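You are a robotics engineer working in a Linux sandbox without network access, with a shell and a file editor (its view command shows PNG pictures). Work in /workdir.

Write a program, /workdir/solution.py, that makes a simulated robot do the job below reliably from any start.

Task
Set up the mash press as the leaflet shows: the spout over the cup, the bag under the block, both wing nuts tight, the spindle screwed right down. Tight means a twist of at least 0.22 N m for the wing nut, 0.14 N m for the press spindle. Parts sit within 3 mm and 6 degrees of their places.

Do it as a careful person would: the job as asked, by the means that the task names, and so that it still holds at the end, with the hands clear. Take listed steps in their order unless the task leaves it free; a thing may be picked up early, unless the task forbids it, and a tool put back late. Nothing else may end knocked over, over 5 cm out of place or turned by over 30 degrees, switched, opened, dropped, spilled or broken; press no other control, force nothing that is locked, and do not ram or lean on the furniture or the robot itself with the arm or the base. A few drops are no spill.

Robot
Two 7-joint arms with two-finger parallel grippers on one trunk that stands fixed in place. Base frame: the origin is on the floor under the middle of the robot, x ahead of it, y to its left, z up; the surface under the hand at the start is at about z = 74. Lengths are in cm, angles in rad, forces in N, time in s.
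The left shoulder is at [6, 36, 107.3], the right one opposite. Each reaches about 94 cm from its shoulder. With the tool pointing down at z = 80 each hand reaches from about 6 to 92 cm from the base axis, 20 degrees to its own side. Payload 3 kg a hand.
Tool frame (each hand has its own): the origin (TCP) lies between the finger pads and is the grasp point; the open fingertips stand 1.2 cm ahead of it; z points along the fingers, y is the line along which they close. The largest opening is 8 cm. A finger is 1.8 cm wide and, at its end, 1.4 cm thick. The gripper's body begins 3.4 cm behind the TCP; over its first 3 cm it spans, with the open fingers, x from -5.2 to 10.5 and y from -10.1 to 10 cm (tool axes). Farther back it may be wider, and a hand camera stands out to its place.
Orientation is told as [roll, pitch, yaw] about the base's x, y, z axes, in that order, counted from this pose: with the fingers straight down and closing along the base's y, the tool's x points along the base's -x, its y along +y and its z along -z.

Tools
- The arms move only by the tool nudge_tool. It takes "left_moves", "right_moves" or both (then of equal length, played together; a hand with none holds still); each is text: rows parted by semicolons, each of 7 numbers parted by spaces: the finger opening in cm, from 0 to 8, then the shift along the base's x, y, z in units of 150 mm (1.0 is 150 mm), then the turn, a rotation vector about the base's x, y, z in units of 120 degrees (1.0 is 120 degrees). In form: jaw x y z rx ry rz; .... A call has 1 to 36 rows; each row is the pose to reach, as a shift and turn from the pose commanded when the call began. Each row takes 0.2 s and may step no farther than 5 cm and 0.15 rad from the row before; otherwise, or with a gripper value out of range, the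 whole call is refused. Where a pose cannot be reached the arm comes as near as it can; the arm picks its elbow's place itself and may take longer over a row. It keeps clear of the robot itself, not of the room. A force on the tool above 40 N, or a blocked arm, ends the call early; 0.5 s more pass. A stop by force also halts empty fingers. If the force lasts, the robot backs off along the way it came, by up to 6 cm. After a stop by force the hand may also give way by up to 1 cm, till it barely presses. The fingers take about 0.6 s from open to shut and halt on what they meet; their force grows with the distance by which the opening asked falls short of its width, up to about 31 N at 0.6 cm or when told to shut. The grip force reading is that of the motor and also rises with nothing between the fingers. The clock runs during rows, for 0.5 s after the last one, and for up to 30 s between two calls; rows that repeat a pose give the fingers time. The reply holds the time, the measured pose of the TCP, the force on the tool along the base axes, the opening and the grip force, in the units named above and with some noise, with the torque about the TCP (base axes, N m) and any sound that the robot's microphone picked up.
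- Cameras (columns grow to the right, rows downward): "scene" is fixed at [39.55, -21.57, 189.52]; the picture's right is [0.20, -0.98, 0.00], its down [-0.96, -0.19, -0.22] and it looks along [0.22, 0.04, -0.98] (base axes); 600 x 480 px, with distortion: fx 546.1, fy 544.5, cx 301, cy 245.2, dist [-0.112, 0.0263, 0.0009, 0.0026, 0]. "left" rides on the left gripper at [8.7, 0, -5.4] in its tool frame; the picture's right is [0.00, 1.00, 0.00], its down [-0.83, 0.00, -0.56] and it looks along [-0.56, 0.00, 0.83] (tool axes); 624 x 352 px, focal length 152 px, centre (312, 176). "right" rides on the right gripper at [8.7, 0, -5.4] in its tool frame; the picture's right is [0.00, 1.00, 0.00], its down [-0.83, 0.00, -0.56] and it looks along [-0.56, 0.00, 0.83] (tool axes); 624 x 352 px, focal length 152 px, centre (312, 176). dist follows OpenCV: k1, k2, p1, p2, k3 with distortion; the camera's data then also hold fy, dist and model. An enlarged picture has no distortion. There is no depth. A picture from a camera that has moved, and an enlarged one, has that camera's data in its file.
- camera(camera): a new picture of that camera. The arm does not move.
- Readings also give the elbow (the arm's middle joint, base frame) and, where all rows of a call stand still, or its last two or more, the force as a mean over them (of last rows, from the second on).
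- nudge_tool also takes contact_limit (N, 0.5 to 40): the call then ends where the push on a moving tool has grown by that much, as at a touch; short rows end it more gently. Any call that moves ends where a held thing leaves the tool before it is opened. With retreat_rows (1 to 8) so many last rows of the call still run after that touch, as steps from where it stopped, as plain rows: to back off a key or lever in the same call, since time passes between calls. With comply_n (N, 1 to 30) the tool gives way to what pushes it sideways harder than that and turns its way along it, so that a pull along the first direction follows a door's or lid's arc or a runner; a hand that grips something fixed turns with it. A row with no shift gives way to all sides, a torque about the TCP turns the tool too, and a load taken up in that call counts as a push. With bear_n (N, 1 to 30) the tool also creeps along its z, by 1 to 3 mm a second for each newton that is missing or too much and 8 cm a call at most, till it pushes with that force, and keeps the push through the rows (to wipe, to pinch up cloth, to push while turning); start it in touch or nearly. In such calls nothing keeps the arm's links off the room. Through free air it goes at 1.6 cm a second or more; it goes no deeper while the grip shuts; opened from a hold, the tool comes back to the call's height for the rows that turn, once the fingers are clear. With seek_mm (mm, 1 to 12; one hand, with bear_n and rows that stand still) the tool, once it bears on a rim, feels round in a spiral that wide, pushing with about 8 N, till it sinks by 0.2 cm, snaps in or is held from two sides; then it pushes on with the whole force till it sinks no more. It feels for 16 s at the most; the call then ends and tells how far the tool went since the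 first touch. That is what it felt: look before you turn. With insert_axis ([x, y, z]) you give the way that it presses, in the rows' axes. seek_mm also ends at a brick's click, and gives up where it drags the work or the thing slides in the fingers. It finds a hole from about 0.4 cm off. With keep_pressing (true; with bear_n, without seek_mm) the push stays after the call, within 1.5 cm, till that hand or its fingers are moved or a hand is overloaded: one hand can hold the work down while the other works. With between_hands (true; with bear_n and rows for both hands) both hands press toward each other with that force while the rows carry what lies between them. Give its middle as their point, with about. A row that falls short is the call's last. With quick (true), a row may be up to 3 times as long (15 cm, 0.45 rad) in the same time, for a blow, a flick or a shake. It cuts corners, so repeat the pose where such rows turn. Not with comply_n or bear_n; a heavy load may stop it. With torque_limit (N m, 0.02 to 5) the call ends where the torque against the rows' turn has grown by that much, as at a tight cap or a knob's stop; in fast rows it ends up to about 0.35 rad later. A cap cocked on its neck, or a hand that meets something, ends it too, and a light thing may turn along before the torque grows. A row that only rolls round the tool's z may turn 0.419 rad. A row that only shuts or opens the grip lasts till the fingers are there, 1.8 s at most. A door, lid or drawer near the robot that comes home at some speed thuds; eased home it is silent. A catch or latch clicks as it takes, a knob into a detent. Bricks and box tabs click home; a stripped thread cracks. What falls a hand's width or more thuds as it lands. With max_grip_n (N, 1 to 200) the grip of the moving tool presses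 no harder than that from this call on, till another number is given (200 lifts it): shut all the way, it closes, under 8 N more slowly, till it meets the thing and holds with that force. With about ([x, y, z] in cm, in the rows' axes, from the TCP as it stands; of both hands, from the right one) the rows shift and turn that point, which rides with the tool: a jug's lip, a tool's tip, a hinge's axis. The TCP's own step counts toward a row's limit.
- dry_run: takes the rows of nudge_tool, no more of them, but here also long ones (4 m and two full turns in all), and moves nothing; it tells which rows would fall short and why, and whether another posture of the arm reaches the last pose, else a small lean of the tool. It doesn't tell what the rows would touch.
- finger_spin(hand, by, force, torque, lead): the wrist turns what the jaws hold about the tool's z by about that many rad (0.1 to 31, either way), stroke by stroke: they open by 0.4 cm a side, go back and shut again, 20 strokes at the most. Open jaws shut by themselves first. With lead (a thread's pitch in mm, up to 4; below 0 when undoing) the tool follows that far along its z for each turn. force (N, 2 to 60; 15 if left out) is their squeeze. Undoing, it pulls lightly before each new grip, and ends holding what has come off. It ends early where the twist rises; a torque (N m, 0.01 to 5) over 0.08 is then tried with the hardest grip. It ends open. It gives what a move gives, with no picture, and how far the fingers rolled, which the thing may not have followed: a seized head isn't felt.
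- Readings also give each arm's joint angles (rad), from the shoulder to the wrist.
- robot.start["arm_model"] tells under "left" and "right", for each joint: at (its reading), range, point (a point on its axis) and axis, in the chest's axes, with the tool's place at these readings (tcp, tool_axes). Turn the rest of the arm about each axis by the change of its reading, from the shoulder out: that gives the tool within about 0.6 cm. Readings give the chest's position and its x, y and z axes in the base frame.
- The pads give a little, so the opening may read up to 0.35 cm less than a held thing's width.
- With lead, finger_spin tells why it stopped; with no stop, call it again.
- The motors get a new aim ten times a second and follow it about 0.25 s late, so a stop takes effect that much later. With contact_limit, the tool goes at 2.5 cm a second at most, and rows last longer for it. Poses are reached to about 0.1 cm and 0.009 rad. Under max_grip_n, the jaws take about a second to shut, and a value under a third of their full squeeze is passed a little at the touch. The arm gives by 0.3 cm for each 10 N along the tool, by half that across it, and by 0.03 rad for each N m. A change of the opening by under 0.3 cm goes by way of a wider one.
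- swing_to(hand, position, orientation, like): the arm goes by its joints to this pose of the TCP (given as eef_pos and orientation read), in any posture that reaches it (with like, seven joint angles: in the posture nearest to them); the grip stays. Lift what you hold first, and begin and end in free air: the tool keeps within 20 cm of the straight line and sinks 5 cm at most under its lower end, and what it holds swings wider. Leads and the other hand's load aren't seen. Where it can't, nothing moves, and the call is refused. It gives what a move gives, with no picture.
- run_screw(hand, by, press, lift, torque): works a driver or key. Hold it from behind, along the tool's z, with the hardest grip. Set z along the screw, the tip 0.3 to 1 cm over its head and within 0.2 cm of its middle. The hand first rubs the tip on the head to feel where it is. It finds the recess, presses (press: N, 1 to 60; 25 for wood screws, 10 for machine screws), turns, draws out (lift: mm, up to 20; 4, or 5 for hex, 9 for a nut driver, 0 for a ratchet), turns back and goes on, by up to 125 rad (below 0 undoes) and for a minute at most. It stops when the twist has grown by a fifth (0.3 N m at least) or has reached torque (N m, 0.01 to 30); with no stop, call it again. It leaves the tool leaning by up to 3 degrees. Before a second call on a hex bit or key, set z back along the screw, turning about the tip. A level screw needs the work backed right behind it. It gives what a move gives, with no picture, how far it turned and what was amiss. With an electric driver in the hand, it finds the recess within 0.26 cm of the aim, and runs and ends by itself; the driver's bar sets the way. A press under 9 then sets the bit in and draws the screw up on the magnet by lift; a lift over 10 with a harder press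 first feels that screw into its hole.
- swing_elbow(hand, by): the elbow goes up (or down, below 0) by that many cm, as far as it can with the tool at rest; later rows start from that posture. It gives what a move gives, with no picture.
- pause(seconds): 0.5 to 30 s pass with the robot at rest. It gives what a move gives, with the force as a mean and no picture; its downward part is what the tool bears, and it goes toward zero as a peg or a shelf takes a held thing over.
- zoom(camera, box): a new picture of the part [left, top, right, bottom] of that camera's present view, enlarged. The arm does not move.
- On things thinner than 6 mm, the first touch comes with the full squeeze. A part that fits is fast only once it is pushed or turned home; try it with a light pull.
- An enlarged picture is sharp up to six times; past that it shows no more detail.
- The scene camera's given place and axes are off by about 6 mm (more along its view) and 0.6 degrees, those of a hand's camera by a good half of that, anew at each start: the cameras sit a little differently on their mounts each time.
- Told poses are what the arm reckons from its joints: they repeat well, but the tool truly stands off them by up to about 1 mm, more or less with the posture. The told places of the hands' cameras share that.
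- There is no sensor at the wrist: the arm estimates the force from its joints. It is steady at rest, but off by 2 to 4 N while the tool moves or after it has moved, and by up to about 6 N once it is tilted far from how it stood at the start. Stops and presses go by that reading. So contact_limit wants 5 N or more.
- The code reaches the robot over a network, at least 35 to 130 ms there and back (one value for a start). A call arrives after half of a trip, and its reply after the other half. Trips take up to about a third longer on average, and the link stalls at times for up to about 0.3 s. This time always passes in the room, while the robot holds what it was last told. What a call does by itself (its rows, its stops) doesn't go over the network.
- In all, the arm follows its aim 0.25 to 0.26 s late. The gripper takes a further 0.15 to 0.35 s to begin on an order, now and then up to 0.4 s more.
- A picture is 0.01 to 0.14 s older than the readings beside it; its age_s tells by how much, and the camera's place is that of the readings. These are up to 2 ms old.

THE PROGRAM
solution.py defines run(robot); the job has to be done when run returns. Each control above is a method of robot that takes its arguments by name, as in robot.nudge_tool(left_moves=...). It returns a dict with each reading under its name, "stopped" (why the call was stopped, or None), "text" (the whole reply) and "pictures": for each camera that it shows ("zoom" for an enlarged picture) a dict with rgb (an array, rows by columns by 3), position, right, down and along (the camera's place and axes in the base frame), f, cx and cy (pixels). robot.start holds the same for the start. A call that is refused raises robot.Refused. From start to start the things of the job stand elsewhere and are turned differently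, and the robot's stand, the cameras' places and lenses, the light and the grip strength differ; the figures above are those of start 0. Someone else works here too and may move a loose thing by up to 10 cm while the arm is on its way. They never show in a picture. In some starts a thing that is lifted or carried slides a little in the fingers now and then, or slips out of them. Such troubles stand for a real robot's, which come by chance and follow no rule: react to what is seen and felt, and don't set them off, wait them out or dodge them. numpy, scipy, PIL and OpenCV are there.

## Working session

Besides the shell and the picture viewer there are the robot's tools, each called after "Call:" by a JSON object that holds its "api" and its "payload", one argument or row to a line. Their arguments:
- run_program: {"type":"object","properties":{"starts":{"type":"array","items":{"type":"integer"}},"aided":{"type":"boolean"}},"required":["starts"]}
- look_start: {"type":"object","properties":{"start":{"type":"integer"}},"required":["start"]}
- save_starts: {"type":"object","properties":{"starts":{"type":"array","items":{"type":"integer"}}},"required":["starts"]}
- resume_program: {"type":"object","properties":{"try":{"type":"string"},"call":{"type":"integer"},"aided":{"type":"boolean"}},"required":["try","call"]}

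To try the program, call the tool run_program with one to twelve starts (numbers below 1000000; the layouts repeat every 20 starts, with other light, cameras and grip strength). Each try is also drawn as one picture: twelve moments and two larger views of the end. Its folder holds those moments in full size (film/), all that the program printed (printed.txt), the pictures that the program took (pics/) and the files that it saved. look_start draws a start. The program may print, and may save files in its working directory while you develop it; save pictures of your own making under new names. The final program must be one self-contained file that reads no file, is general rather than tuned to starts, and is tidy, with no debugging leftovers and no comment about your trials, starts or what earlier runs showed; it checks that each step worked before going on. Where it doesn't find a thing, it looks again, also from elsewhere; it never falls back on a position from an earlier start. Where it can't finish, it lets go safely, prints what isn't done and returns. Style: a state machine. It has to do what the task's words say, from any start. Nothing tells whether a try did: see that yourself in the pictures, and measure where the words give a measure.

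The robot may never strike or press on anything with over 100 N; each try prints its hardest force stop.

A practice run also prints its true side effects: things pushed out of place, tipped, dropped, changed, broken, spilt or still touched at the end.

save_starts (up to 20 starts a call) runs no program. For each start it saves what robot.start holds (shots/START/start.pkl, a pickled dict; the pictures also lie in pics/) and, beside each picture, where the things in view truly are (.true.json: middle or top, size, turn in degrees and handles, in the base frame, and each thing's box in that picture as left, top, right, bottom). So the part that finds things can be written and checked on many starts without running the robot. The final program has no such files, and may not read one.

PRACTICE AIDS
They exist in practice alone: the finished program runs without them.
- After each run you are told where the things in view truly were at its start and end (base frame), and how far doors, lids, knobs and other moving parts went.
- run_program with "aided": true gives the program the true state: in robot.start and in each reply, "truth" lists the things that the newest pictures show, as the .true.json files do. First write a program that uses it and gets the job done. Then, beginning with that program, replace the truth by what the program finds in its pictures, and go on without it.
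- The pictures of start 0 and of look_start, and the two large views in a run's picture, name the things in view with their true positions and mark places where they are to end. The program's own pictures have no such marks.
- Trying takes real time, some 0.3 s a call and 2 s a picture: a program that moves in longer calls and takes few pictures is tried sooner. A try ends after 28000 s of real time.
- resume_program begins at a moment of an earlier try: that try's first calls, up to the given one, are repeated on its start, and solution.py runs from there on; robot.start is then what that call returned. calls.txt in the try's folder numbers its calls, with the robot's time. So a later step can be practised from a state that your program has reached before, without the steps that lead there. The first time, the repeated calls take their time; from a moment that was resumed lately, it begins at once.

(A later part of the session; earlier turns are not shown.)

```bash
cd /workdir && ls && wc -l src/*.py
```

```text
__pycache__
build.sh
calib_test.py
dev.json
dev.py
devlib.py
ed.py
expl.py
geo.py
hooks.py
last.sh
lay.py
lib_now.py
m1.py
m2.py
m3.py
m4.py
m5.py
meas.py
mont.py
pics
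runs
sec.sh
shots
showlog.py
solution.py
src
start0
summ.py
t1.py
t_arm.py
t_cal.py
t_close.py
t_col.py
t_det.py
t_g.py
t_leaf.py
t_map.py
t_mill.py
t_opt.py
t_path.py
t_plan.py
t_show.py
t_sp.py
t_tone.py
t_top.py
t_v.py
t_why.py
t_world.py
tmp
   21 src/00_head.py
   93 src/10_geometry.py
  162 src/20_shapes.py
  153 src/25_things.py
  308 src/30_view.py
  153 src/40_arm.py
   97 src/50_scene.py
  186 src/60_plan.py
  324 src/70_job.py
 1497 total
```

```bash
cd /workdir && cat src/00_head.py src/10_geometry.py src/20_shapes.py src/25_things.py
```

```text
"""Sets up the mash press: cup, pan, barrel, bag, block, beam, two wing nuts, spindle.

The hand cameras find the parts by colour and outline. The right hand builds the press; a part
that it cannot take directly is first set down nearer by either hand. Lengths are in cm, angles
in rad, forces in N, torques in N m. Poses are 4 x 4 matrices in the base frame.
"""
from dataclasses import dataclass, field, replace
from enum import Enum
from itertools import product

import cv2
import numpy as np
from scipy import ndimage
from scipy.spatial import cKDTree
from scipy.spatial.transform import Rotation

TABLE = 74.0
PI = np.pi
UP = np.array([0.0, 0.0, 1.0])


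# ------------------------------------------------------------------------------------ geometry

def pose(x=0.0, y=0.0, z=0.0, turn=(0.0, 0.0, 0.0)):
    """A pose from a place and a rotation vector."""
    matrix = np.eye(4)
    matrix[:3, :3] = cv2.Rodrigues(np.array(turn, float))[0]
    matrix[:3, 3] = x, y, z
    return matrix


def yawed(yaw, x=0.0, y=0.0, z=0.0):
    return pose(x, y, z, (0.0, 0.0, yaw))


def inverse(matrix):
    return np.linalg.inv(matrix)


def carry(matrix, points):
    return np.asarray(points) @ matrix[:3, :3].T + matrix[:3, 3]


def unit(vectors):
    return vectors / (np.linalg.norm(vectors, axis=-1, keepdims=True) + 1e-9)


def cross(a, b):
    return np.array([a[1] * b[2] - a[2] * b[1], a[2] * b[0] - a[0] * b[2], a[0] * b[1] - a[1] * b[0]])


def wrap(angle, period=2 * PI):
    return (angle + period / 2) % period - period / 2


def yaw_of(matrix):
    return np.arctan2(matrix[1, 0], matrix[0, 0])


def tilt_of(matrix):
    return np.arccos(np.clip(matrix[2, 2], -1, 1))


FINGERS_DOWN = np.diag([-1.0, 1.0, -1.0, 1.0])


def stance_at(x, y, z, yaw=0.0, pitch=0.0):
    """A stance is a tool pose as (x, y, z, yaw, lean about x, lean about y).

    Its yaw is not wrapped, as the wrist is not. A pitch leans it about the line of closing.
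    """
    return np.array([x, y, z, yaw, -pitch * np.sin(yaw), pitch * np.cos(yaw)])


def tool_pose(stance):
    return pose(*stance[:3], (*stance[4:], 0.0)) @ yawed(stance[3]) @ FINGERS_DOWN


def stance_of(tool, near_yaw):
    """The stance of a tool pose, with the yaw that lies nearest to near_yaw."""
    turned = tool @ FINGERS_DOWN
    yaw = np.arctan2(turned[1, 0] - turned[0, 1], turned[0, 0] + turned[1, 1])
    lean = unit(np.array([-turned[1, 2], turned[0, 2]])) * tilt_of(turned)
    return np.array([*tool[:3, 3], near_yaw + wrap(yaw - near_yaw), *lean])


def lean_of(stance):
    return np.hypot(*stance[4:])


def between(stances, step, turn):
    """Stances along straight lines through the given ones, at most step and turn apart."""
    rows = []
    for start, goal in zip(stances, stances[1:]):
        change = goal - start
        count = max(np.linalg.norm(change[:3]) / step, (abs(change[3]) + lean_of(change)) / turn, 1)
        rows += [start + change * share for share in spaced(0, 1, 1 / count)[1:]]
    return rows


def shifted(stance, x=0.0, y=0.0, z=0.0, yaw=0.0):
    return stance + (x, y, z, yaw, 0.0, 0.0)


def spaced(low, high, step):
    return np.linspace(low, high, max(2, int(np.ceil(abs(high - low) / step - 1e-6)) + 1))


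def centred(low, high, step):
    """Middles of equal pieces of a stretch, none longer than step."""
    ends = spaced(low, high, step)
    return (ends[1:] + ends[:-1]) / 2


# -------------------------------------------------------------------------------------- shapes

SKIN = 0.004


class Prism:
    """A convex polygon, its corners counter-clockwise, drawn out along the z of its frame."""

    def __init__(self, corners, zs, colour=None, frame=np.eye(4)):
        corners = np.array(corners, float)
        middle = (corners.min(axis=0) + corners.max(axis=0)) / 2
        self.frame = frame @ pose(*middle, np.mean(zs))
        self.corners = corners - middle
        self.half = np.r_[self.corners.max(axis=0), np.ptp(zs) / 2]
        self.sides = np.roll(corners, -1, axis=0) - corners
        outward = unit(self.sides)[:, ::-1] * (1, -1)
        self.normals = np.vstack([np.c_[outward, np.zeros(len(corners))], UP, -UP])
        self.offsets = np.r_[(outward * self.corners).sum(axis=1), self.half[2], self.half[2]]
        self.colour = colour

    def distance(self, points):
        return (self.normals @ points.T - self.offsets[:, None]).max(axis=0)

    def blocks(self, starts, ways):
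        """Which of the stretches from starts to starts + ways pass through it."""
        rates = self.normals @ ways.T + 1e-9
        shares = (self.offsets[:, None] - SKIN - self.normals @ starts.T) / rates
        return (np.where(rates < 0, shares, 0).max(axis=0).clip(min=0)
                < np.where(rates > 0, shares, 1).min(axis=0).clip(max=1))

    def outline(self, eye, step):
        """Points on the edges, and the directions in which the edges run."""
        rise = 2 * self.half[2] * UP
        for corner, side in zip(self.corners, self.sides):
            low, side = np.r_[corner, -self.half[2]], np.r_[side, 0.0]
            for start, way in ((low, side), (low + rise, side), (low, rise)):
                shares = centred(0, 1, step / np.linalg.norm(way))
                yield start + shares[:, None] * way, np.tile(way, (len(shares), 1))

    def skin(self, step):
        xs, ys, zs = (centred(-half, half, step) for half in self.half)
        ends = np.array(list(product(xs, ys, (-self.half[2], self.half[2]))))
        yield ends[self.distance(ends) < SKIN]
        for corner, side in zip(self.corners, self.sides):
            shares = centred(0, 1, step / np.linalg.norm(side))
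            yield np.array([[*(corner + share * side), z] for share, z in product(shares, zs)])


def box(xs, ys, zs, colour=None):
    (x0, x1), (y0, y1) = xs, ys
    return Prism([(x0, y0), (x1, y0), (x1, y1), (x0, y1)], zs, colour)


class Tube:
    """A cylinder or cone along the z of its frame; hollow if it has a wall."""

    def __init__(self, radii, zs, colour=None, frame=np.eye(4), wall=None):
        self.frame = frame @ pose(z=np.mean(zs))
        self.radii = np.resize(radii, 2).astype(float)
        self.half = np.array([self.radii.max(), self.radii.max(), np.ptp(zs) / 2])
        self.slope = (self.radii[1] - self.radii[0]) / np.ptp(zs)
        self.colour, self.wall = colour, wall

    def radius(self, z):
        return np.interp(z, (-self.half[2], self.half[2]), self.radii)

    def distance(self, points):
        radial = np.hypot(points[:, 0], points[:, 1]) - self.radius(points[:, 2])
        if self.wall:
            radial = np.abs(radial + self.wall / 2) - self.wall / 2
        return np.maximum(radial, np.abs(points[:, 2]) - self.half[2])

    def passage(self, starts, ways, inset):
        """Where the stretches enter and leave the endless cone, taken thinner by inset."""
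        radius = self.radii.mean() - inset + self.slope * starts[:, 2]
        growth = self.slope * ways[:, 2]
        a = np.maximum(ways[:, 0] ** 2 + ways[:, 1] ** 2 - growth ** 2, 1e-6)
        b = starts[:, 0] * ways[:, 0] + starts[:, 1] * ways[:, 1] - radius * growth
        c = starts[:, 0] ** 2 + starts[:, 1] ** 2 - radius ** 2
        root = np.sqrt(np.maximum(b * b - a * c, 0))
        return (-b - root) / a, (-b + root) / a

    def blocks(self, starts, ways):
        rates = ways[:, 2] + 1e-9
        middle, spread = -starts[:, 2] / rates, (self.half[2] - SKIN) / np.abs(rates)
        enter, leave = self.passage(starts, ways, SKIN)
        first = np.maximum(middle - spread, enter).clip(min=0)
        last = np.minimum(middle + spread, leave).clip(max=1)
        if not self.wall:
            return first < last
        enter, leave = self.passage(starts, ways, self.wall - SKIN)
        return (first < last) & ((first < enter) | (last > leave))

    @staticmethod
    def circle(radius, z, step):
        angles = centred(0, 2 * PI, min(step / radius, 0.7))
        cos, sin = np.cos(angles), np.sin(angles)
        return np.c_[radius * cos, radius * sin, z + 0 * cos], np.c_[-sin, cos, 0 * cos]

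    def outline(self, eye, step):
        low, high = -self.half[2], self.half[2]
        for z, inset in product((low, high), {0, self.wall or 0}):
            yield self.circle(self.radius(z) - inset, z, step)
        cosine = (self.radii.mean() + self.slope * eye[2]) / np.hypot(*eye[:2])
        if abs(cosine) < 1:
            zs = centred(low, high, step)
            for angle in np.arctan2(eye[1], eye[0]) + np.arccos(cosine) * np.array([-1, 1]):
                out = np.array([np.cos(angle), np.sin(angle), 0.0])
                yield (self.radius(zs)[:, None] * out + zs[:, None] * UP,
                       np.tile(self.slope * out + UP, (len(zs), 1)))

    def skin(self, step):
        low, high = -self.half[2], self.half[2]
        for z, inset in product(centred(low, high, step), {0, self.wall or 0}):
            yield self.circle(self.radius(z) - inset, z, step)[0]
        for z in (low, high):
            for inset in centred(0, self.wall or self.radius(z), step):
                yield self.circle(self.radius(z) - inset, z, step)[0]


def placed(pieces, place=np.eye(4)):
    """Solids: pieces with the frames that they have where their thing stands."""
    return [(piece, place @ piece.frame) for piece in pieces]


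def distance(solids, points):
    """Signed distance of the points from the nearest solid; a little short off its corners."""
    flat = points.reshape(-1, 3)
    nearest = np.full(len(flat), 99.0)
    for piece, frame in solids:
        nearest = np.minimum(nearest, piece.distance((flat - frame[:3, 3]) @ frame[:3, :3]))
    return nearest.reshape(points.shape[:-1])


def hidden(solids, points, eye):
    """Which points the solids hide from the eye."""
    blocked = np.zeros(len(points), bool)
    for piece, frame in solids:
        starts = (points - frame[:3, 3]) @ frame[:3, :3]
        blocked |= piece.blocks(starts, (eye - points) @ frame[:3, :3])
    return blocked


def outline(solids, eye, step):
    """Points on the edges and contours of the solids, and the directions in which these run."""
    points, ways = [], []
    for piece, frame in solids:
        for run, along in piece.outline((eye - frame[:3, 3]) @ frame[:3, :3], step):
            points.append(carry(frame, run))
            ways.append(unit(along) @ frame[:3, :3].T)
    return np.concatenate(points), np.concatenate(ways)


def skin(pieces, step):
    """Points on a thing's surface, with the colour of each."""
    runs = [(carry(piece.frame, run), piece.colour) for piece in pieces for run in piece.skin(step)]
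    points = np.concatenate([run for run, _ in runs])
    colours = np.concatenate([[colour] * len(run) for run, colour in runs])
    outer = distance(placed(pieces), points) > -SKIN
    return points[outer], colours[outer]


# -------------------------------------------------------------------------------------- things
# Each thing has its origin at the middle of its foot and stands as it does in the finished
# press, whose cup lies towards -x and whose posts stand along y.

BED = 4.5
SHOULDER = 16.0
STUD_TIP = 19.55
POST = 7.8
RING = -10.0

PRESS = [
    box((-6.4, 6.4), (-10.0, 10.0), (0.6, BED), "walnut"),
    box((-6.4, 6.4), (-12.1, 12.1), (0.0, 0.6), "walnut"),
    box((-13.5, -6.4), (-3.9, 3.9), (0.0, 0.6), "walnut"),
    Tube(2.7, (0.6, 1.1), None, pose(RING), wall=0.45),
    *[Tube(0.35, (BED, 5.2), None, pose(x, y)) for x, y in product((-4.2, 4.2), repeat=2)],
    *[Tube(0.8, (BED, SHOULDER), None, pose(y=y)) for y in (-POST, POST)],
    *[Tube(0.4, (SHOULDER, STUD_TIP), None, pose(y=y)) for y in (-POST, POST)],
]
CUP = [Tube((2.1, 2.4), (0.0, 3.6), "blue", wall=0.2), Tube(2.0, (0.0, 0.25), "blue")]
PAN = [
    Tube(5.5, (0.0, 1.75), "white", wall=0.45),
    Tube(5.5, (1.75, 2.0), "navy", wall=0.45),
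    Tube(5.1, (0.0, 0.3), "white"),
    Tube(2.86, (0.3, 1.0), "white"),
    Tube(0.55, (5.4, 8.9), "white", pose(z=0.83, turn=(0, -PI / 2, 0))),
]
BARREL = [Tube(3.5, (0.0, 6.6), "steel", wall=0.3)]
BAG = [Tube((2.35, 2.85), (0.0, 0.9), "cream"), Tube(2.85, (0.9, 3.9), "cream"),
       Tube((2.85, 2.55), (3.9, 5.1), "cream")]
BLOCK = [Tube(3.1, (0.0, 2.2), "pine"), Tube(1.4, (2.2, 3.6), "brass")]
BEAM = [
    box((-1.8, 1.8), (-9.8, 9.8), (0.0, 2.0), "pine"),
    Tube(1.5, (2.0, 2.8), "brass", wall=0.8),
    *[Tube(0.45, (2.0, 2.01), None, pose(y=y)) for y in (-POST, POST)],
]
WING = [(0.75, 0.2), (1.35, 0.45), (2.1, 1.7), (1.95, 2.35), (1.35, 2.35), (0.75, 1.2)]
NUT = [
    Tube(0.95, (0.0, 1.2), "brass", wall=0.5),
    *[Prism(WING, (-0.18, 0.18), "brass", yawed(yaw) @ pose(turn=(PI / 2, 0, 0))) for yaw in (0, PI)],
]
SPINDLE = [Tube(0.5, (0.1, 3.2), "steel"), Tube(0.58, (3.2, 8.42), "steel"),
           Tube(2.37, (8.42, 9.98), "red")]

LEAFLET = [Prism([(0.0, 0.0), (15.2, 0.0), (15.2, 26.4)], (-21.0, 21.0), "paper",
                 pose(turn=(PI / 2, 0, 0)))]
HOLDER = [box((-3.5, 3.5), (-3.5, 3.5), (0.0, 3.6), "pine")]
STONES = [[Tube(5.2, (0.0, 2.6), colour, wall=2.2), Tube(1.1, (0.0, 5.0))]
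          for colour in ("chalk", "clay")]


def gripper(opening):
    """The hand in its tool frame: two fingers of three pieces each, then its body and camera."""
    finger = (0.0, 1.4, (-0.5, 1.2)), (0.2, 2.1, (-1.6, -0.5)), (0.8, 2.6, (-3.4, -1.6))
    return [
        *[box((-0.9, 0.9), sorted(side * (opening / 2 + y) for y in (inner, outer)), zs)
          for side, (inner, outer, zs) in product((-1, 1), finger)],
        box((-2.2, 2.2), (-10.2, 10.2), (-6.0, -3.4)),
        box((-3.2, 3.2), (-10.2, 10.2), (-10.4, -6.0)),
        box((-5.2, -2.9), (-1.6, 1.6), (-8.2, -3.8)),
        box((3.2, 9.0), (-1.3, 1.3), (-10.4, -7.0)),
        box((7.0, 10.9), (-1.3, 1.3), (-8.1, -4.5)),
    ]


@dataclass(eq=False)
class Hold:
    """A way to grip a thing: the pads close along the x of this frame, at its origin."""
    frame: np.ndarray
    width: float
    opening: float
    force: float = 200.0
    seats: bool = True          # whether the thing can go to its seat in this hold
    skews: tuple = (0.0,)       # turns of the fingers that the thing follows as they shut
    back: float = 0.0           # how far the pads stay short of the origin
    floor: float = 0.0          # the height above the table that the fingertips stay over
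    risk: float = 0.0

    def __post_init__(self):
        self.gripper = gripper(self.opening)


def all_round(height, *figures, **options):
    return [Hold(yawed(yaw, z=height), *figures, **options) for yaw in np.arange(12) * PI / 12]


# How far a thing may shift along and turn about x, y and z while its outline is fitted.
FIXED = (0.0, 0.0, 0.0, 0.0, 0.0, 0.0)
SLIDING = (3.0, 3.0, 0.0, 0.0, 0.0, 0.0)
ON_TABLE = (3.0, 3.0, 0.0, 0.0, 0.0, 1.0)


@dataclass
class Kind:
    """A kind of thing: its shape, what it is found by and how it is held."""
    pieces: list
    mark: object                # a piece whose colour stands out
    period: float = 0.0         # the turn about its z within which it is looked for; 0 if round
    holds: list = ()
    rests: tuple = (np.eye(4),)  # the ways in which it can lie on the table

    def __post_init__(self):
        self.size = max(2 * piece.half.max() for piece in self.pieces)
        self.skin, self.colours = skin(self.pieces, min(self.size / 9, 1.2))
        self.cloud = np.concatenate([skin(self.pieces, 0.6)[0],
                                     outline(placed(self.pieces), np.full(3, 99.0), 0.4)[0]])
        self.marked = [self.mark, *(piece for piece in self.pieces if piece.colour == self.mark.colour)]
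        step = max(self.size / 14, 0.25)
        runs = map(spaced, self.skin.min(axis=0) - 1, self.skin.max(axis=0) + 1, [step] * 3)
        around = np.array(list(product(*runs)))
        gaps = distance(placed(self.marked), around)
        self.halo = around[(gaps > 0.35) & (gaps < 0.35 + step)]
        self.halo_and_skin = np.vstack([self.halo, self.skin])
        self.play = ON_TABLE if self.period else SLIDING


def lying(pieces, tilt, spin=0.0):
    """The pose of a thing that rests on the table, tipped over about x by tilt."""
    tipped = pose(turn=(tilt, 0, 0)) @ yawed(spin)
    return pose(z=-carry(tipped, skin(pieces, 0.1)[0])[:, 2].min()) @ tipped


KINDS = {
    "press": Kind(PRESS, box((-6.4, 6.4), (-10.0, 10.0), (BED - 0.6, BED), "walnut"), 2 * PI),
    "leaflet": Kind(LEAFLET, box((0.0, 0.9), (-21.0, 21.0), (0.0, 0.6), "paper"), 0.4),
    "new stone": Kind(STONES[0], STONES[0][0]),
    "old stone": Kind(STONES[1], STONES[1][0]),
    "holder": Kind(HOLDER, HOLDER[0], PI / 2),
    "cup": Kind(CUP, Tube(2.2, (2.0, 3.6), "blue"), 0, all_round(2.7, 4.64, 6.4, 12)),
    "pan": Kind(PAN, PAN[1], 2 * PI, all_round(1.75, 6.1, 6.7)),
    "barrel": Kind(BARREL, Tube(3.0, (6.0, 6.6), "dark"), 0, all_round(5.6, 7.0, 8.0)),
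    "bag": Kind(BAG, Tube(2.7, (4.0, 5.2), "cream"), 0, all_round(4.4, 5.6, 7.6, 6)),
    "block": Kind(BLOCK, Tube(3.1, (1.6, 2.2), "pine"), 0,
                  all_round(3.65, 2.73, 4.5, floor=2.2) + all_round(1.9, 6.15, 7.6, seats=False)),
    "beam": Kind(BEAM, BEAM[0], PI, [
        Hold(pose(z=1.6), 3.57, 5.4),
        *[Hold(pose(y=y, z=1.6), 3.57, 5.4, seats=False) for y in (-3.5, 3.5)]]),
    "nut": Kind(NUT, Tube(0.95, (0.6, 1.4), "brass"), PI, [
        Hold(yawed(PI / 2, z=1.5), 1.8, 3.8),
        *[Hold(yawed(PI / 2 + yaw, z=1.5), 1.8, 4.4, seats=False) for yaw in (-0.4, 0.4)],
        Hold(pose(z=2.0), 4.15, 5.8, seats=False, skews=(0.0, -0.15, 0.15))]),
    "spindle": Kind(SPINDLE, SPINDLE[2], 2 * PI, [
        Hold(pose(z=9.2), 4.55, 6.8),
        *[Hold(yawed(spin, z=9.2), 4.55, 6.4, seats=False, skews=(0.0, -0.2, 0.2), risk=0.3)
          for spin in (-0.3, 0.3)],
        *[Hold(yawed(spin, z=z), 1.25, 3.2, seats=False, skews=(0.0, -0.3, 0.3, -0.55, 0.55))
          for z, spin in product((2.2, 4.2, 6.2), (0.0, -0.3, 0.3))],
        *[Hold(pose(z=9.2, turn=(0, PI / 2, 0)), 1.56, 3.8, seats=False, skews=(0.0, -0.3, 0.3),
               back=back, risk=0.4) for back in (2.0, 2.4)]],
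        (pose(z=0.63, turn=(np.radians(80), 0, 0)),)),
}
```

```bash
cd /workdir && cat src/30_view.py src/40_arm.py
```

```text
# -------------------------------------------------------------------------------------- vision

# Redness, yellowness and lightness against the table's grey: usual values and their spread.
COLOURS = {
    "blue": ((-0.65, -0.40, -0.5), (0.30, 0.16, 0.9)),
    "navy": ((-0.05, -0.22, -0.2), (0.07, 0.09, 0.6)),
    "red": ((0.90, 0.03, -0.5), (0.28, 0.12, 0.9)),
    "brass": ((0.26, 0.90, -0.3), (0.12, 0.30, 0.9)),
    "pine": ((0.20, 0.33, -0.1), (0.06, 0.09, 0.7)),
    "walnut": ((0.30, 0.17, -0.5), (0.10, 0.08, 0.6)),
    "cream": ((0.05, 0.14, 0.1), (0.04, 0.045, 0.45)),
    "white": ((0.01, 0.02, 0.35), (0.05, 0.06, 0.35)),
    "steel": ((0.00, -0.01, -0.5), (0.05, 0.06, 0.6)),
    "dark": ((0.00, -0.01, -1.3), (0.07, 0.07, 0.45)),
    "paper": ((0.01, 0.005, 0.42), (0.04, 0.04, 0.14)),
    "chalk": ((0.04, 0.075, 0.38), (0.035, 0.04, 0.17)),
    "clay": ((0.20, 0.18, -0.1), (0.05, 0.05, 0.5)),
}


def sample(image, pixels):
    """Values of an image between its pixels; 0 outside."""
    flat = pixels.reshape(-1, 2).astype(np.float32).clip(-1e4, 1e4)
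    padded = np.resize(flat, (len(flat) // 1024 + 1, 1024, 2))
    values = cv2.remap(image, padded, None, cv2.INTER_LINEAR).reshape(-1, *image.shape[2:])
    return values[:len(flat)].reshape(*pixels.shape[:-1], *image.shape[2:])


class View:
    """One picture of a hand camera."""

    def __init__(self, picture, hand):
        self.hand, self.tool = hand, hand.tool
        self.fingers = placed(gripper(hand.width)[:7], self.tool)
        self.rgb = picture["rgb"].astype(np.float32)
        self.focal = picture["f"]
        self.centre = np.array([picture["cx"], picture["cy"]]) - 0.5
        axes = np.array([picture[name] for name in ("right", "down", "along")]).T
        self.told = pose(*picture["position"], Rotation.from_matrix(axes).as_rotvec())
        self.cache = {}

    @property
    def camera(self):
        return self.told @ self.hand.mount

    def project(self, points, camera=None):
        camera = self.camera if camera is None else camera
        local = (points - camera[:3, 3]) @ camera[:3, :3]
        return self.centre + self.focal * local[..., :2] / np.maximum(local[..., 2:], 0.01)

    def scale(self, point):
        """Pixels for each cm at that point."""
        return self.focal / max((point - self.camera[:3, 3]) @ self.camera[:3, 2], 1.0)

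    def sees(self, points, screens=()):
        pixels = self.project(points)
        inside = np.all((pixels > 3) & (pixels < np.array(self.rgb.shape[1::-1]) - 4), axis=-1)
        inside[inside] = ~hidden([*screens, *self.fingers], points[inside], self.camera[:3, 3])
        return inside

    def likeness(self, colour):
        """How well each pixel fits the colour, from 0 to 1."""
        if "tones" not in self.cache:
            logs = np.log(cv2.GaussianBlur(self.rgb, (0, 0), 0.8) / self.hand.white + 0.05)
            tones = logs @ np.array([[1, 0, 1 / 3], [-1, 1, 1 / 3], [0, -1, 1 / 3]])
            self.cache["tones"] = np.minimum(tones, (9.0, 9.0, 0.45))
        if colour not in self.cache:
            usual, spread = COLOURS[colour]
            misfit = (((self.cache["tones"] - usual) / spread) ** 2).sum(axis=-1)
            self.cache[colour] = np.exp(-(misfit / 4) ** 2).astype(np.float32)
        return self.cache[colour]

    def contrast(self, pixels, normals, blur):
        """How strongly the picture changes across, and not along, lines with these normals."""
        blur = round(blur * 2) / 2
        if blur not in self.cache:
            smooth = cv2.GaussianBlur(self.rgb, (0, 0), blur * 0.9)
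            level = cv2.GaussianBlur(self.rgb.mean(axis=2), (0, 0), 5 * blur) + 25
            dy, dx = np.array(np.gradient(smooth, axis=(0, 1))) * (blur / level)[..., None]
            self.cache[blur] = np.dstack([(dx * dx - dy * dy).mean(2), (2 * dx * dy).mean(2)])
        tensor = sample(self.cache[blur], pixels)
        x, y = normals[..., 0], normals[..., 1]
        return np.sqrt(np.maximum(tensor[..., 0] * (x * x - y * y) + tensor[..., 1] * 2 * x * y, 0))


def sureness(contrast):
    return contrast ** 2 / (contrast ** 2 + 0.025 ** 2)


class Trace:
    """The outline that a thing would have in a view, and the edges found near it."""

    def __init__(self, view, kind, place, screens):
        self.view = view
        solids = placed(kind.pieces, place)
        self.scale = view.scale((place @ kind.mark.frame)[:3, 3])
        self.blur = max(1.0, 0.035 * self.scale)
        points, ways = outline(solids, view.camera[:3, 3], kind.size / 28)
        seen = view.sees(points, [*solids, *screens])
        points, ways = points[seen], ways[seen]
        self.points = carry(inverse(place), points)
        self.pixels = view.project(points)
        self.normals = unit(view.project(points + 0.01 * ways) - self.pixels)[:, ::-1] * (1, -1)

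    def agreement(self, shifts=np.zeros((1, 2)), blur=1.0):
        """The share of the outline that lies on edges, for each shift of it in the picture."""
        pixels = self.pixels + shifts[:, None]
        return sureness(self.view.contrast(pixels, self.normals, blur * self.blur)).mean(axis=1)

    def slide(self, slack):
        """Shifts the whole outline by up to slack cm to where it fits best."""
        for blur in (2.0, 1.0):
            run = spaced(-slack * self.scale, slack * self.scale, blur * self.blur)
            shifts = np.array(list(product(run, run)))
            self.pixels = self.pixels + shifts[np.argmax(self.agreement(shifts, blur))]
            slack = 2.5 * self.blur / self.scale

    def snap(self, reach):
        """Moves each point to the clearest edge within reach cm across the outline."""
        reach = max(reach * self.scale, 1.8 * self.blur)
        run = spaced(-reach, reach, self.blur / 2)
        pixels = self.pixels[:, None] + run[:, None] * self.normals[:, None]
        profile = self.view.contrast(pixels, self.normals[:, None], self.blur)
        before, middle, after = profile[:, :-2], profile[:, 1:-1], profile[:, 2:]
        merit = np.where((middle >= before) & (middle > after), middle, 0)
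        best = np.argmax(merit * np.exp(-(run[1:-1] / reach) ** 2), axis=1)[:, None]
        before, middle, after, merit = (np.take_along_axis(values, best, 1)[:, 0]
                                        for values in (before, middle, after, merit))
        between = (after - before) / np.maximum(4 * middle - 2 * before - 2 * after, 1e-9)
        across = run[1:-1][best[:, 0]] + between.clip(-0.5, 0.5) * (run[1] - run[0])
        self.pixels = self.pixels + across[:, None] * self.normals
        self.weights = sureness(merit)

    def misfit(self, place, mount):
        pixels = self.view.project(carry(place, self.points), self.view.told @ mount)
        return ((pixels - self.pixels) * self.normals).sum(axis=1) / self.blur


def traces(views, kind, place, screens):
    found = [Trace(view, kind, place, screens) for view in views]
    return [trace for trace in found if len(trace.points) >= 12]


def refine(views, kind, start, screens=(), slack=0.5, play=ON_TABLE, frame=None, mount_of=None):
    """Fits a thing's outline to the pictures and returns its pose.

    play tells how far it may shift along and turn about the axes of frame. With mount_of, the
    seat of that hand's camera is fitted along with it.
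    """
    frame = pose(*start[:3, 3]) if frame is None else frame
    spread = np.r_[play, np.array([0.4, 0.4, 0.4, 0.008, 0.008, 0.008]) * bool(mount_of)]
    free = np.flatnonzero(spread)
    values = np.zeros(12)
    if mount_of:
        values[6:] = *mount_of.mount[:3, 3], *cv2.Rodrigues(mount_of.mount[:3, :3])[0][:, 0]
    held = inverse(frame) @ start

    def place_at(values):
        return frame @ pose(*values[:3], values[3:6]) @ held

    def misfits(values):
        place, mount = place_at(values), pose(*values[6:9], values[9:])
        return np.concatenate([
            trace.misfit(place, mount if trace.view.hand is mount_of else trace.view.hand.mount)
            for trace in found])

    for reach in (0.3, 0.2, 0.1, 0.1):
        found = traces(views, kind, place_at(values), screens)
        if not found:
            break
        for trace in found:
            if slack:
                trace.slide(slack)
            trace.snap(reach)
        slack = 0
        trust = np.concatenate([trace.weights * 60 / (len(trace.points) + 40) for trace in found])
        for softness in (3.0, 1.5, 0.7):
            misfit = misfits(values)
            slopes = np.array([(misfits(values + 1e-4 * np.eye(12)[k]) - misfit) / 1e-4 for k in free])
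            weighted = slopes * trust / (1 + (misfit / (softness + 3 * np.median(abs(misfit)))) ** 2)
            prior = 1 / spread[free] ** 2
            values[free] -= np.linalg.solve(weighted @ slopes.T + np.diag(prior),
                                            weighted @ misfit + prior * values[free])
        if mount_of:
            mount_of.mount = pose(*values[6:9], values[9:])
    return place_at(values)


def colour_match(views, kind, place, screens=()):
    """The share of a thing's visible surface that has its colours, each colour counting alike."""
    points = carry(place, kind.skin)
    solids = [*placed(kind.pieces, place), *screens]
    shares = {colour: [] for colour in kind.colours if colour}
    for view in views:
        seen, pixels = view.sees(points, solids), view.project(points)
        for colour, values in shares.items():
            values.extend(sample(view.likeness(colour), pixels[seen & (kind.colours == colour)]))
    return np.mean([np.mean(values) for values in shares.values() if values] or [0.0])


def spill(views, kind, place, screens):
    """How much of a thing's marking colour shows just outside its outline."""
    points, values = carry(place, kind.halo), [0.0]
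    for view in views:
        eye = view.camera[:3, 3]
        beside = ~hidden(placed(kind.marked, place), eye + 4 * (points - eye), eye)
        pixels = view.project(points[beside & view.sees(points, screens)])
        values.extend(sample(view.likeness(kind.mark.colour), pixels))
    return np.mean(values)


def edge_match(views, kind, place, screens, slack=0.0):
    """The share of a thing's outline that lies on edges, if it may be off by slack cm."""
    shares, counts = [0.0], [1]
    for trace in traces(views, kind, place, screens):
        run = np.unique(np.linspace(-slack, slack, 5)) * trace.scale
        shares.append(trace.agreement(np.array(list(product(run, run)))).max())
        counts.append(len(trace.points))
    return np.average(shares, weights=counts)


def belief(views, kind, place, screens=()):
    """How well a thing at this place explains the pictures, from 0 to 1."""
    scene = views, kind, place, screens
    return np.sqrt(edge_match(*scene) * colour_match(*scene)) * (1 - spill(*scene))


def likeliest(views, kind, places, screens, slack):
    """The one of these rough places that suits the pictures best."""
    return max(places, key=lambda place: edge_match(views, kind, place, screens, slack)
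               * (colour_match(views, kind, place, screens) + 0.3))


CELL = 0.4
GRID = np.stack(np.meshgrid(np.arange(28, 102, CELL), np.arange(-104, 44, CELL), indexing="ij"), -1)


def from_above(views, colour, height, screens=()):
    """For each view: how the colour lies in the plane at that height; NaN where it is unseen."""
    points = np.dstack([GRID, np.full(GRID.shape[:2], TABLE + height)]).reshape(-1, 3)
    maps = []
    for view in views:
        values = sample(view.likeness(colour), view.project(points))
        maps.append(np.where(view.sees(points), values, np.nan).reshape(GRID.shape[:2]))
    taken = distance(screens, points).reshape(GRID.shape[:2]) < 0.3
    return np.where(taken, np.nan, maps)


def turns(kind, rest):
    """The poses that a thing can have when it rests so with its mark over the origin."""
    middle = (rest @ kind.mark.frame)[:3, 3]
    period = kind.period if tilt_of(rest) < 0.1 else 2 * PI
    yaws = centred(-period / 2, period / 2, min(0.2, 1.2 / kind.size)) if period else [0.0]
    return [yawed(yaw) @ pose(*-middle[:2]) @ rest for yaw in yaws]


def guesses(views, kind, rest, screens):
    """Lists of poses, one for each spot where the kind's mark shows on the table."""
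    height = (rest @ kind.mark.frame)[2, 3]
    maps = from_above(views, kind.mark.colour, height, screens)
    shown = (np.nansum(maps, axis=0) + 0.03) / (np.isfinite(maps).sum(axis=0) + 0.3)
    count = int(np.linalg.norm(kind.mark.half) / CELL) + 5
    run = np.arange(-count, count + 1) * CELL
    patch = np.stack(np.meshgrid(run, run, [height], indexing="ij"), -1)[:, :, 0]
    places, merits = turns(kind, rest), []
    for place in places:
        gap = distance(placed([kind.mark], place), patch)
        inside, around = gap < 0.1, (gap < 1.7) & (distance(placed(kind.marked, place), patch) > 0.7)
        kernel = inside / inside.sum() - 0.7 * around / around.sum()
        merits.append(cv2.filter2D(shown, -1, kernel, borderType=cv2.BORDER_CONSTANT))
    merits = np.array(merits)
    best = merits.max(axis=0)
    peaks = (best == ndimage.maximum_filter(best, 9)) & (best > max(0.08, 0.3 * best.max()))
    lists = []
    for i, j in sorted(np.argwhere(peaks), key=lambda cell: -best[tuple(cell)]):
        taken = [solid for earlier in lists for solid in placed([kind.mark], earlier[0])]
        if len(lists) < 8 and distance(taken, np.r_[GRID[i, j], TABLE + height]) > 1.5:
            lists.append([pose(*GRID[i, j], TABLE) @ places[k] for k in np.argsort(-merits[:, i, j])
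                          if merits[k, i, j] > 0.8 * best[i, j]])
    return lists


def search(views, kind, screens=(), rests=None):
    """Where such a thing may lie on the table: (belief, pose) pairs, the best first."""
    results = []
    for rest in kind.rests if rests is None else rests:
        for places in guesses(views, kind, rest, screens):
            spot = (places[0] @ kind.mark.frame)[:3, 3]
            near = sorted((view for view in views if view.sees(spot[None], screens)[0]),
                          key=lambda view: -view.scale(spot))[:4]
            if colour_match(near, kind, places[0], screens) < 0.15:
                continue
            for slack in (0.45, 0.0):
                place = likeliest(near[:3], kind, places, (), slack)
                place = refine(near, kind, place, screens, slack * (1 + 0.1 * kind.size))
                shift = pose(*(place @ kind.mark.frame)[:2, 3] - (places[0] @ kind.mark.frame)[:2, 3])
                places = [place] + [shift @ other for other in places]
            results.append((belief(near, kind, place, screens), place))
    return sorted(results, key=lambda result: -result[0])


def table_grey(views):
    """The colour in which a hand's camera shows the table."""
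    points = np.array(list(product(range(40, 82), range(-50, 20), [TABLE])))
    return np.median(np.concatenate(
        [sample(view.rgb, view.project(points[view.sees(points)])) for view in views]), axis=0)


# ---------------------------------------------------------------------------------------- arms

UPPER_ARM, FOREARM, FOREARM_KINK = 32.66, 39.28, 0.211
WRIST_BACK, WRIST_ASIDE, WRIST_MIDDLE = 20.7, 8.8, 0.785
GIRTHS = np.array([4.6, 4.8, 4.8, 5.2, 5.3, 5.2, 5.0, 5.8, 6.5])


class Link:
    """The robot and its newest readings."""

    def __init__(self, robot):
        self.robot, self.reply = robot, robot.start

    def call(self, control, **arguments):
        try:
            self.reply = getattr(self.robot, control)(**arguments)
        except self.robot.Refused as refusal:
            print(f"{control} was refused: {refusal}")
            self.reply = dict(self.reply, stopped="refused")
        return self.reply


class Hand:
    """One arm with its gripper and camera."""

    def __init__(self, link, side):
        self.link, self.side = link, side
        self.sign = 1 if side == "right" else -1
        start = link.robot.start
        self.shoulder = np.add(start["arm_model"][side]["point"][0], start["chest position"])
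        self.jaw = min(8.0, self.width)
        self.aim = self.stance          # the stance last commanded, from which rows are counted
        self.mount = np.eye(4)
        self.white = None
        self.lens = View(start["pictures"][side], self)

    def reading(self, name):
        return np.array(self.link.reply[f"{self.side}_{name}"], float)

    @property
    def width(self):
        return float(self.reading("gripper_width"))

    @property
    def tool(self):
        turn = Rotation.from_euler("xyz", self.reading("orientation")).as_rotvec()
        return pose(*self.reading("eef_pos"), turn) @ FINGERS_DOWN

    @property
    def stance(self):
        tool = self.tool
        return stance_of(tool, self.bearing(tool) - self.sign * self.reading("joint angles")[6])

    def bearing(self, tool):
        return np.arctan2(*(tool[:3, 3] - self.shoulder)[1::-1])

    def stance_for(self, tool):
        """The stance of a tool pose whose yaw lies well within the wrist's range."""
        return stance_of(tool, self.bearing(tool) + WRIST_MIDDLE * self.sign)

    def posture(self, stance):
        """With the elbow up: the joints' ease (below 0: out of range), and the middles of GIRTHS."""
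        tool = tool_pose(stance)
        fingers = tool[:3, 2]
        back = tool[:3, 3] - WRIST_BACK * fingers
        hinge = unit(cross(UP, back - self.shoulder))
        for _ in range(4):
            outward = unit(cross(fingers, hinge))
            wrist = back - WRIST_ASIDE * outward
            reach = np.linalg.norm(wrist - self.shoulder)
            ahead = (wrist - self.shoulder) / reach
            left = unit(cross(UP, ahead))
            cosine = (FOREARM ** 2 + reach ** 2 - UPPER_ARM ** 2) / (2 * FOREARM * reach)
            dip = np.arccos(min(cosine, 1.0)) + FOREARM_KINK
            forearm = np.cos(dip) * ahead - np.sin(dip) * cross(ahead, left)
            normal = cross(forearm, fingers)
            hinge = unit(0.3 * hinge + 0.7 * unit(normal * np.sign(normal @ left) + 0.02 * left))
        twist = np.arccos(min(hinge @ left, 1.0))
        bend = np.arctan2(normal @ hinge, forearm @ fingers)
        roll = stance[3] - self.bearing(tool)
        roll += wrap(np.arctan2(-tool[:3, 0] @ hinge, -tool[:3, 0] @ outward) - roll)
        ease = min((UPPER_ARM + FOREARM - reach) / 6, (reach - 23) / 8, bend + 0.4, 1.1 - twist,
                   2.75 - abs(roll - WRIST_MIDDLE * self.sign))
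        links = [wrist - length * forearm + aside * hinge
                 for length, aside in ((0, 0), (0, 4), (0, 8), (8, 7), (16, 4), (24, 0))]
        return ease, np.array([back + 6 * fingers, back, (back + wrist) / 2, *links])

    def play(self, stances, **options):
        """Sends the stances as rows, in as many calls as it takes; tells why it stopped early."""
        for first in range(0, len(stances), 36):
            start, rows = tool_pose(self.aim), []
            for stance in stances[first:first + 36]:
                goal = tool_pose(stance)
                turn = Rotation.from_matrix(goal[:3, :3] @ start[:3, :3].T).as_rotvec()
                row = [self.jaw, *(goal - start)[:3, 3] / 15.0, *turn / np.radians(120)]
                rows.append(" ".join(f"{value:.5f}" for value in row))
            reply = self.link.call("nudge_tool", **{f"{self.side}_moves": ";".join(rows)}, **options)
            if reply["stopped"] or not self.is_at(stance, 0.5):
                self.aim = self.stance
            else:
                self.aim = stance + 0.3 * (self.stance - stance)
            if reply["stopped"]:
                return reply["stopped"]
        return None

    def move(self, *stances, step=4.0, **options):
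        """Goes through the stances in straight lines."""
        return self.play(between([self.aim, *stances], step, 0.13) + [stances[-1]], **options)

    def lift_elbow(self):
        """Brings the elbow back over the line from shoulder to wrist, as posture() takes it to be."""
        tool = self.tool
        sideways = unit(cross(UP, carry(tool, -WRIST_BACK * UP) - self.shoulder))
        if abs((self.reading("elbow") - self.shoulder) @ sideways) > 9:
            self.link.call("swing_elbow", hand=self.side, by=20)

    def is_at(self, stance, within=0.3):
        error = self.stance - stance
        return np.linalg.norm(error[:3]) < within and np.abs(error[3:]).max() < 0.04

    def set_jaw(self, jaw, **options):
        self.jaw = jaw
        self.play([self.aim], **options)

    def holds(self, hold):
        return abs(self.width - hold.width) < 0.55

    def roll_to(self, stance, **options):
        """Turns the upright tool about its own axis, which may go in longer steps."""
        return self.play(between([self.aim, stance], 1.0, 0.35), **options)

    def twist(self):
        """The torque with which a gripped screw resists tightening, as a mean of readings at rest."""
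        readings = [self.reading("ft_torque")[2]]
        while len(readings) < 4 and np.mean(readings) > 0.3:
            self.link.call("pause", seconds=0.5)
            readings.append(self.reading("ft_torque")[2])
        return np.mean(readings)

    def look(self, points=None):
        """A picture, enlarged so that it just holds the points; without points, a wide one."""
        size = np.array(self.lens.rgb.shape[1::-1])
        middle, share = size * (0.5, 0.3125), 0.625
        if points is not None:
            pixels = self.lens.project(carry(self.lens.tool @ inverse(self.tool), points)).clip(0, size)
            low, high = pixels.min(axis=0), pixels.max(axis=0)
            share = np.clip(((high - low + 24) / size).max(), 0.25, 1.0)
            middle = ((low + high) / 2).clip(size * share / 2, size * (1 - share / 2))
        corners = np.rint([middle - size * share / 2, middle + size * share / 2])
        reply = self.link.robot.zoom(camera=self.side, box=[int(value) for value in corners.ravel()])
        return View(reply["pictures"]["zoom"], self)
```

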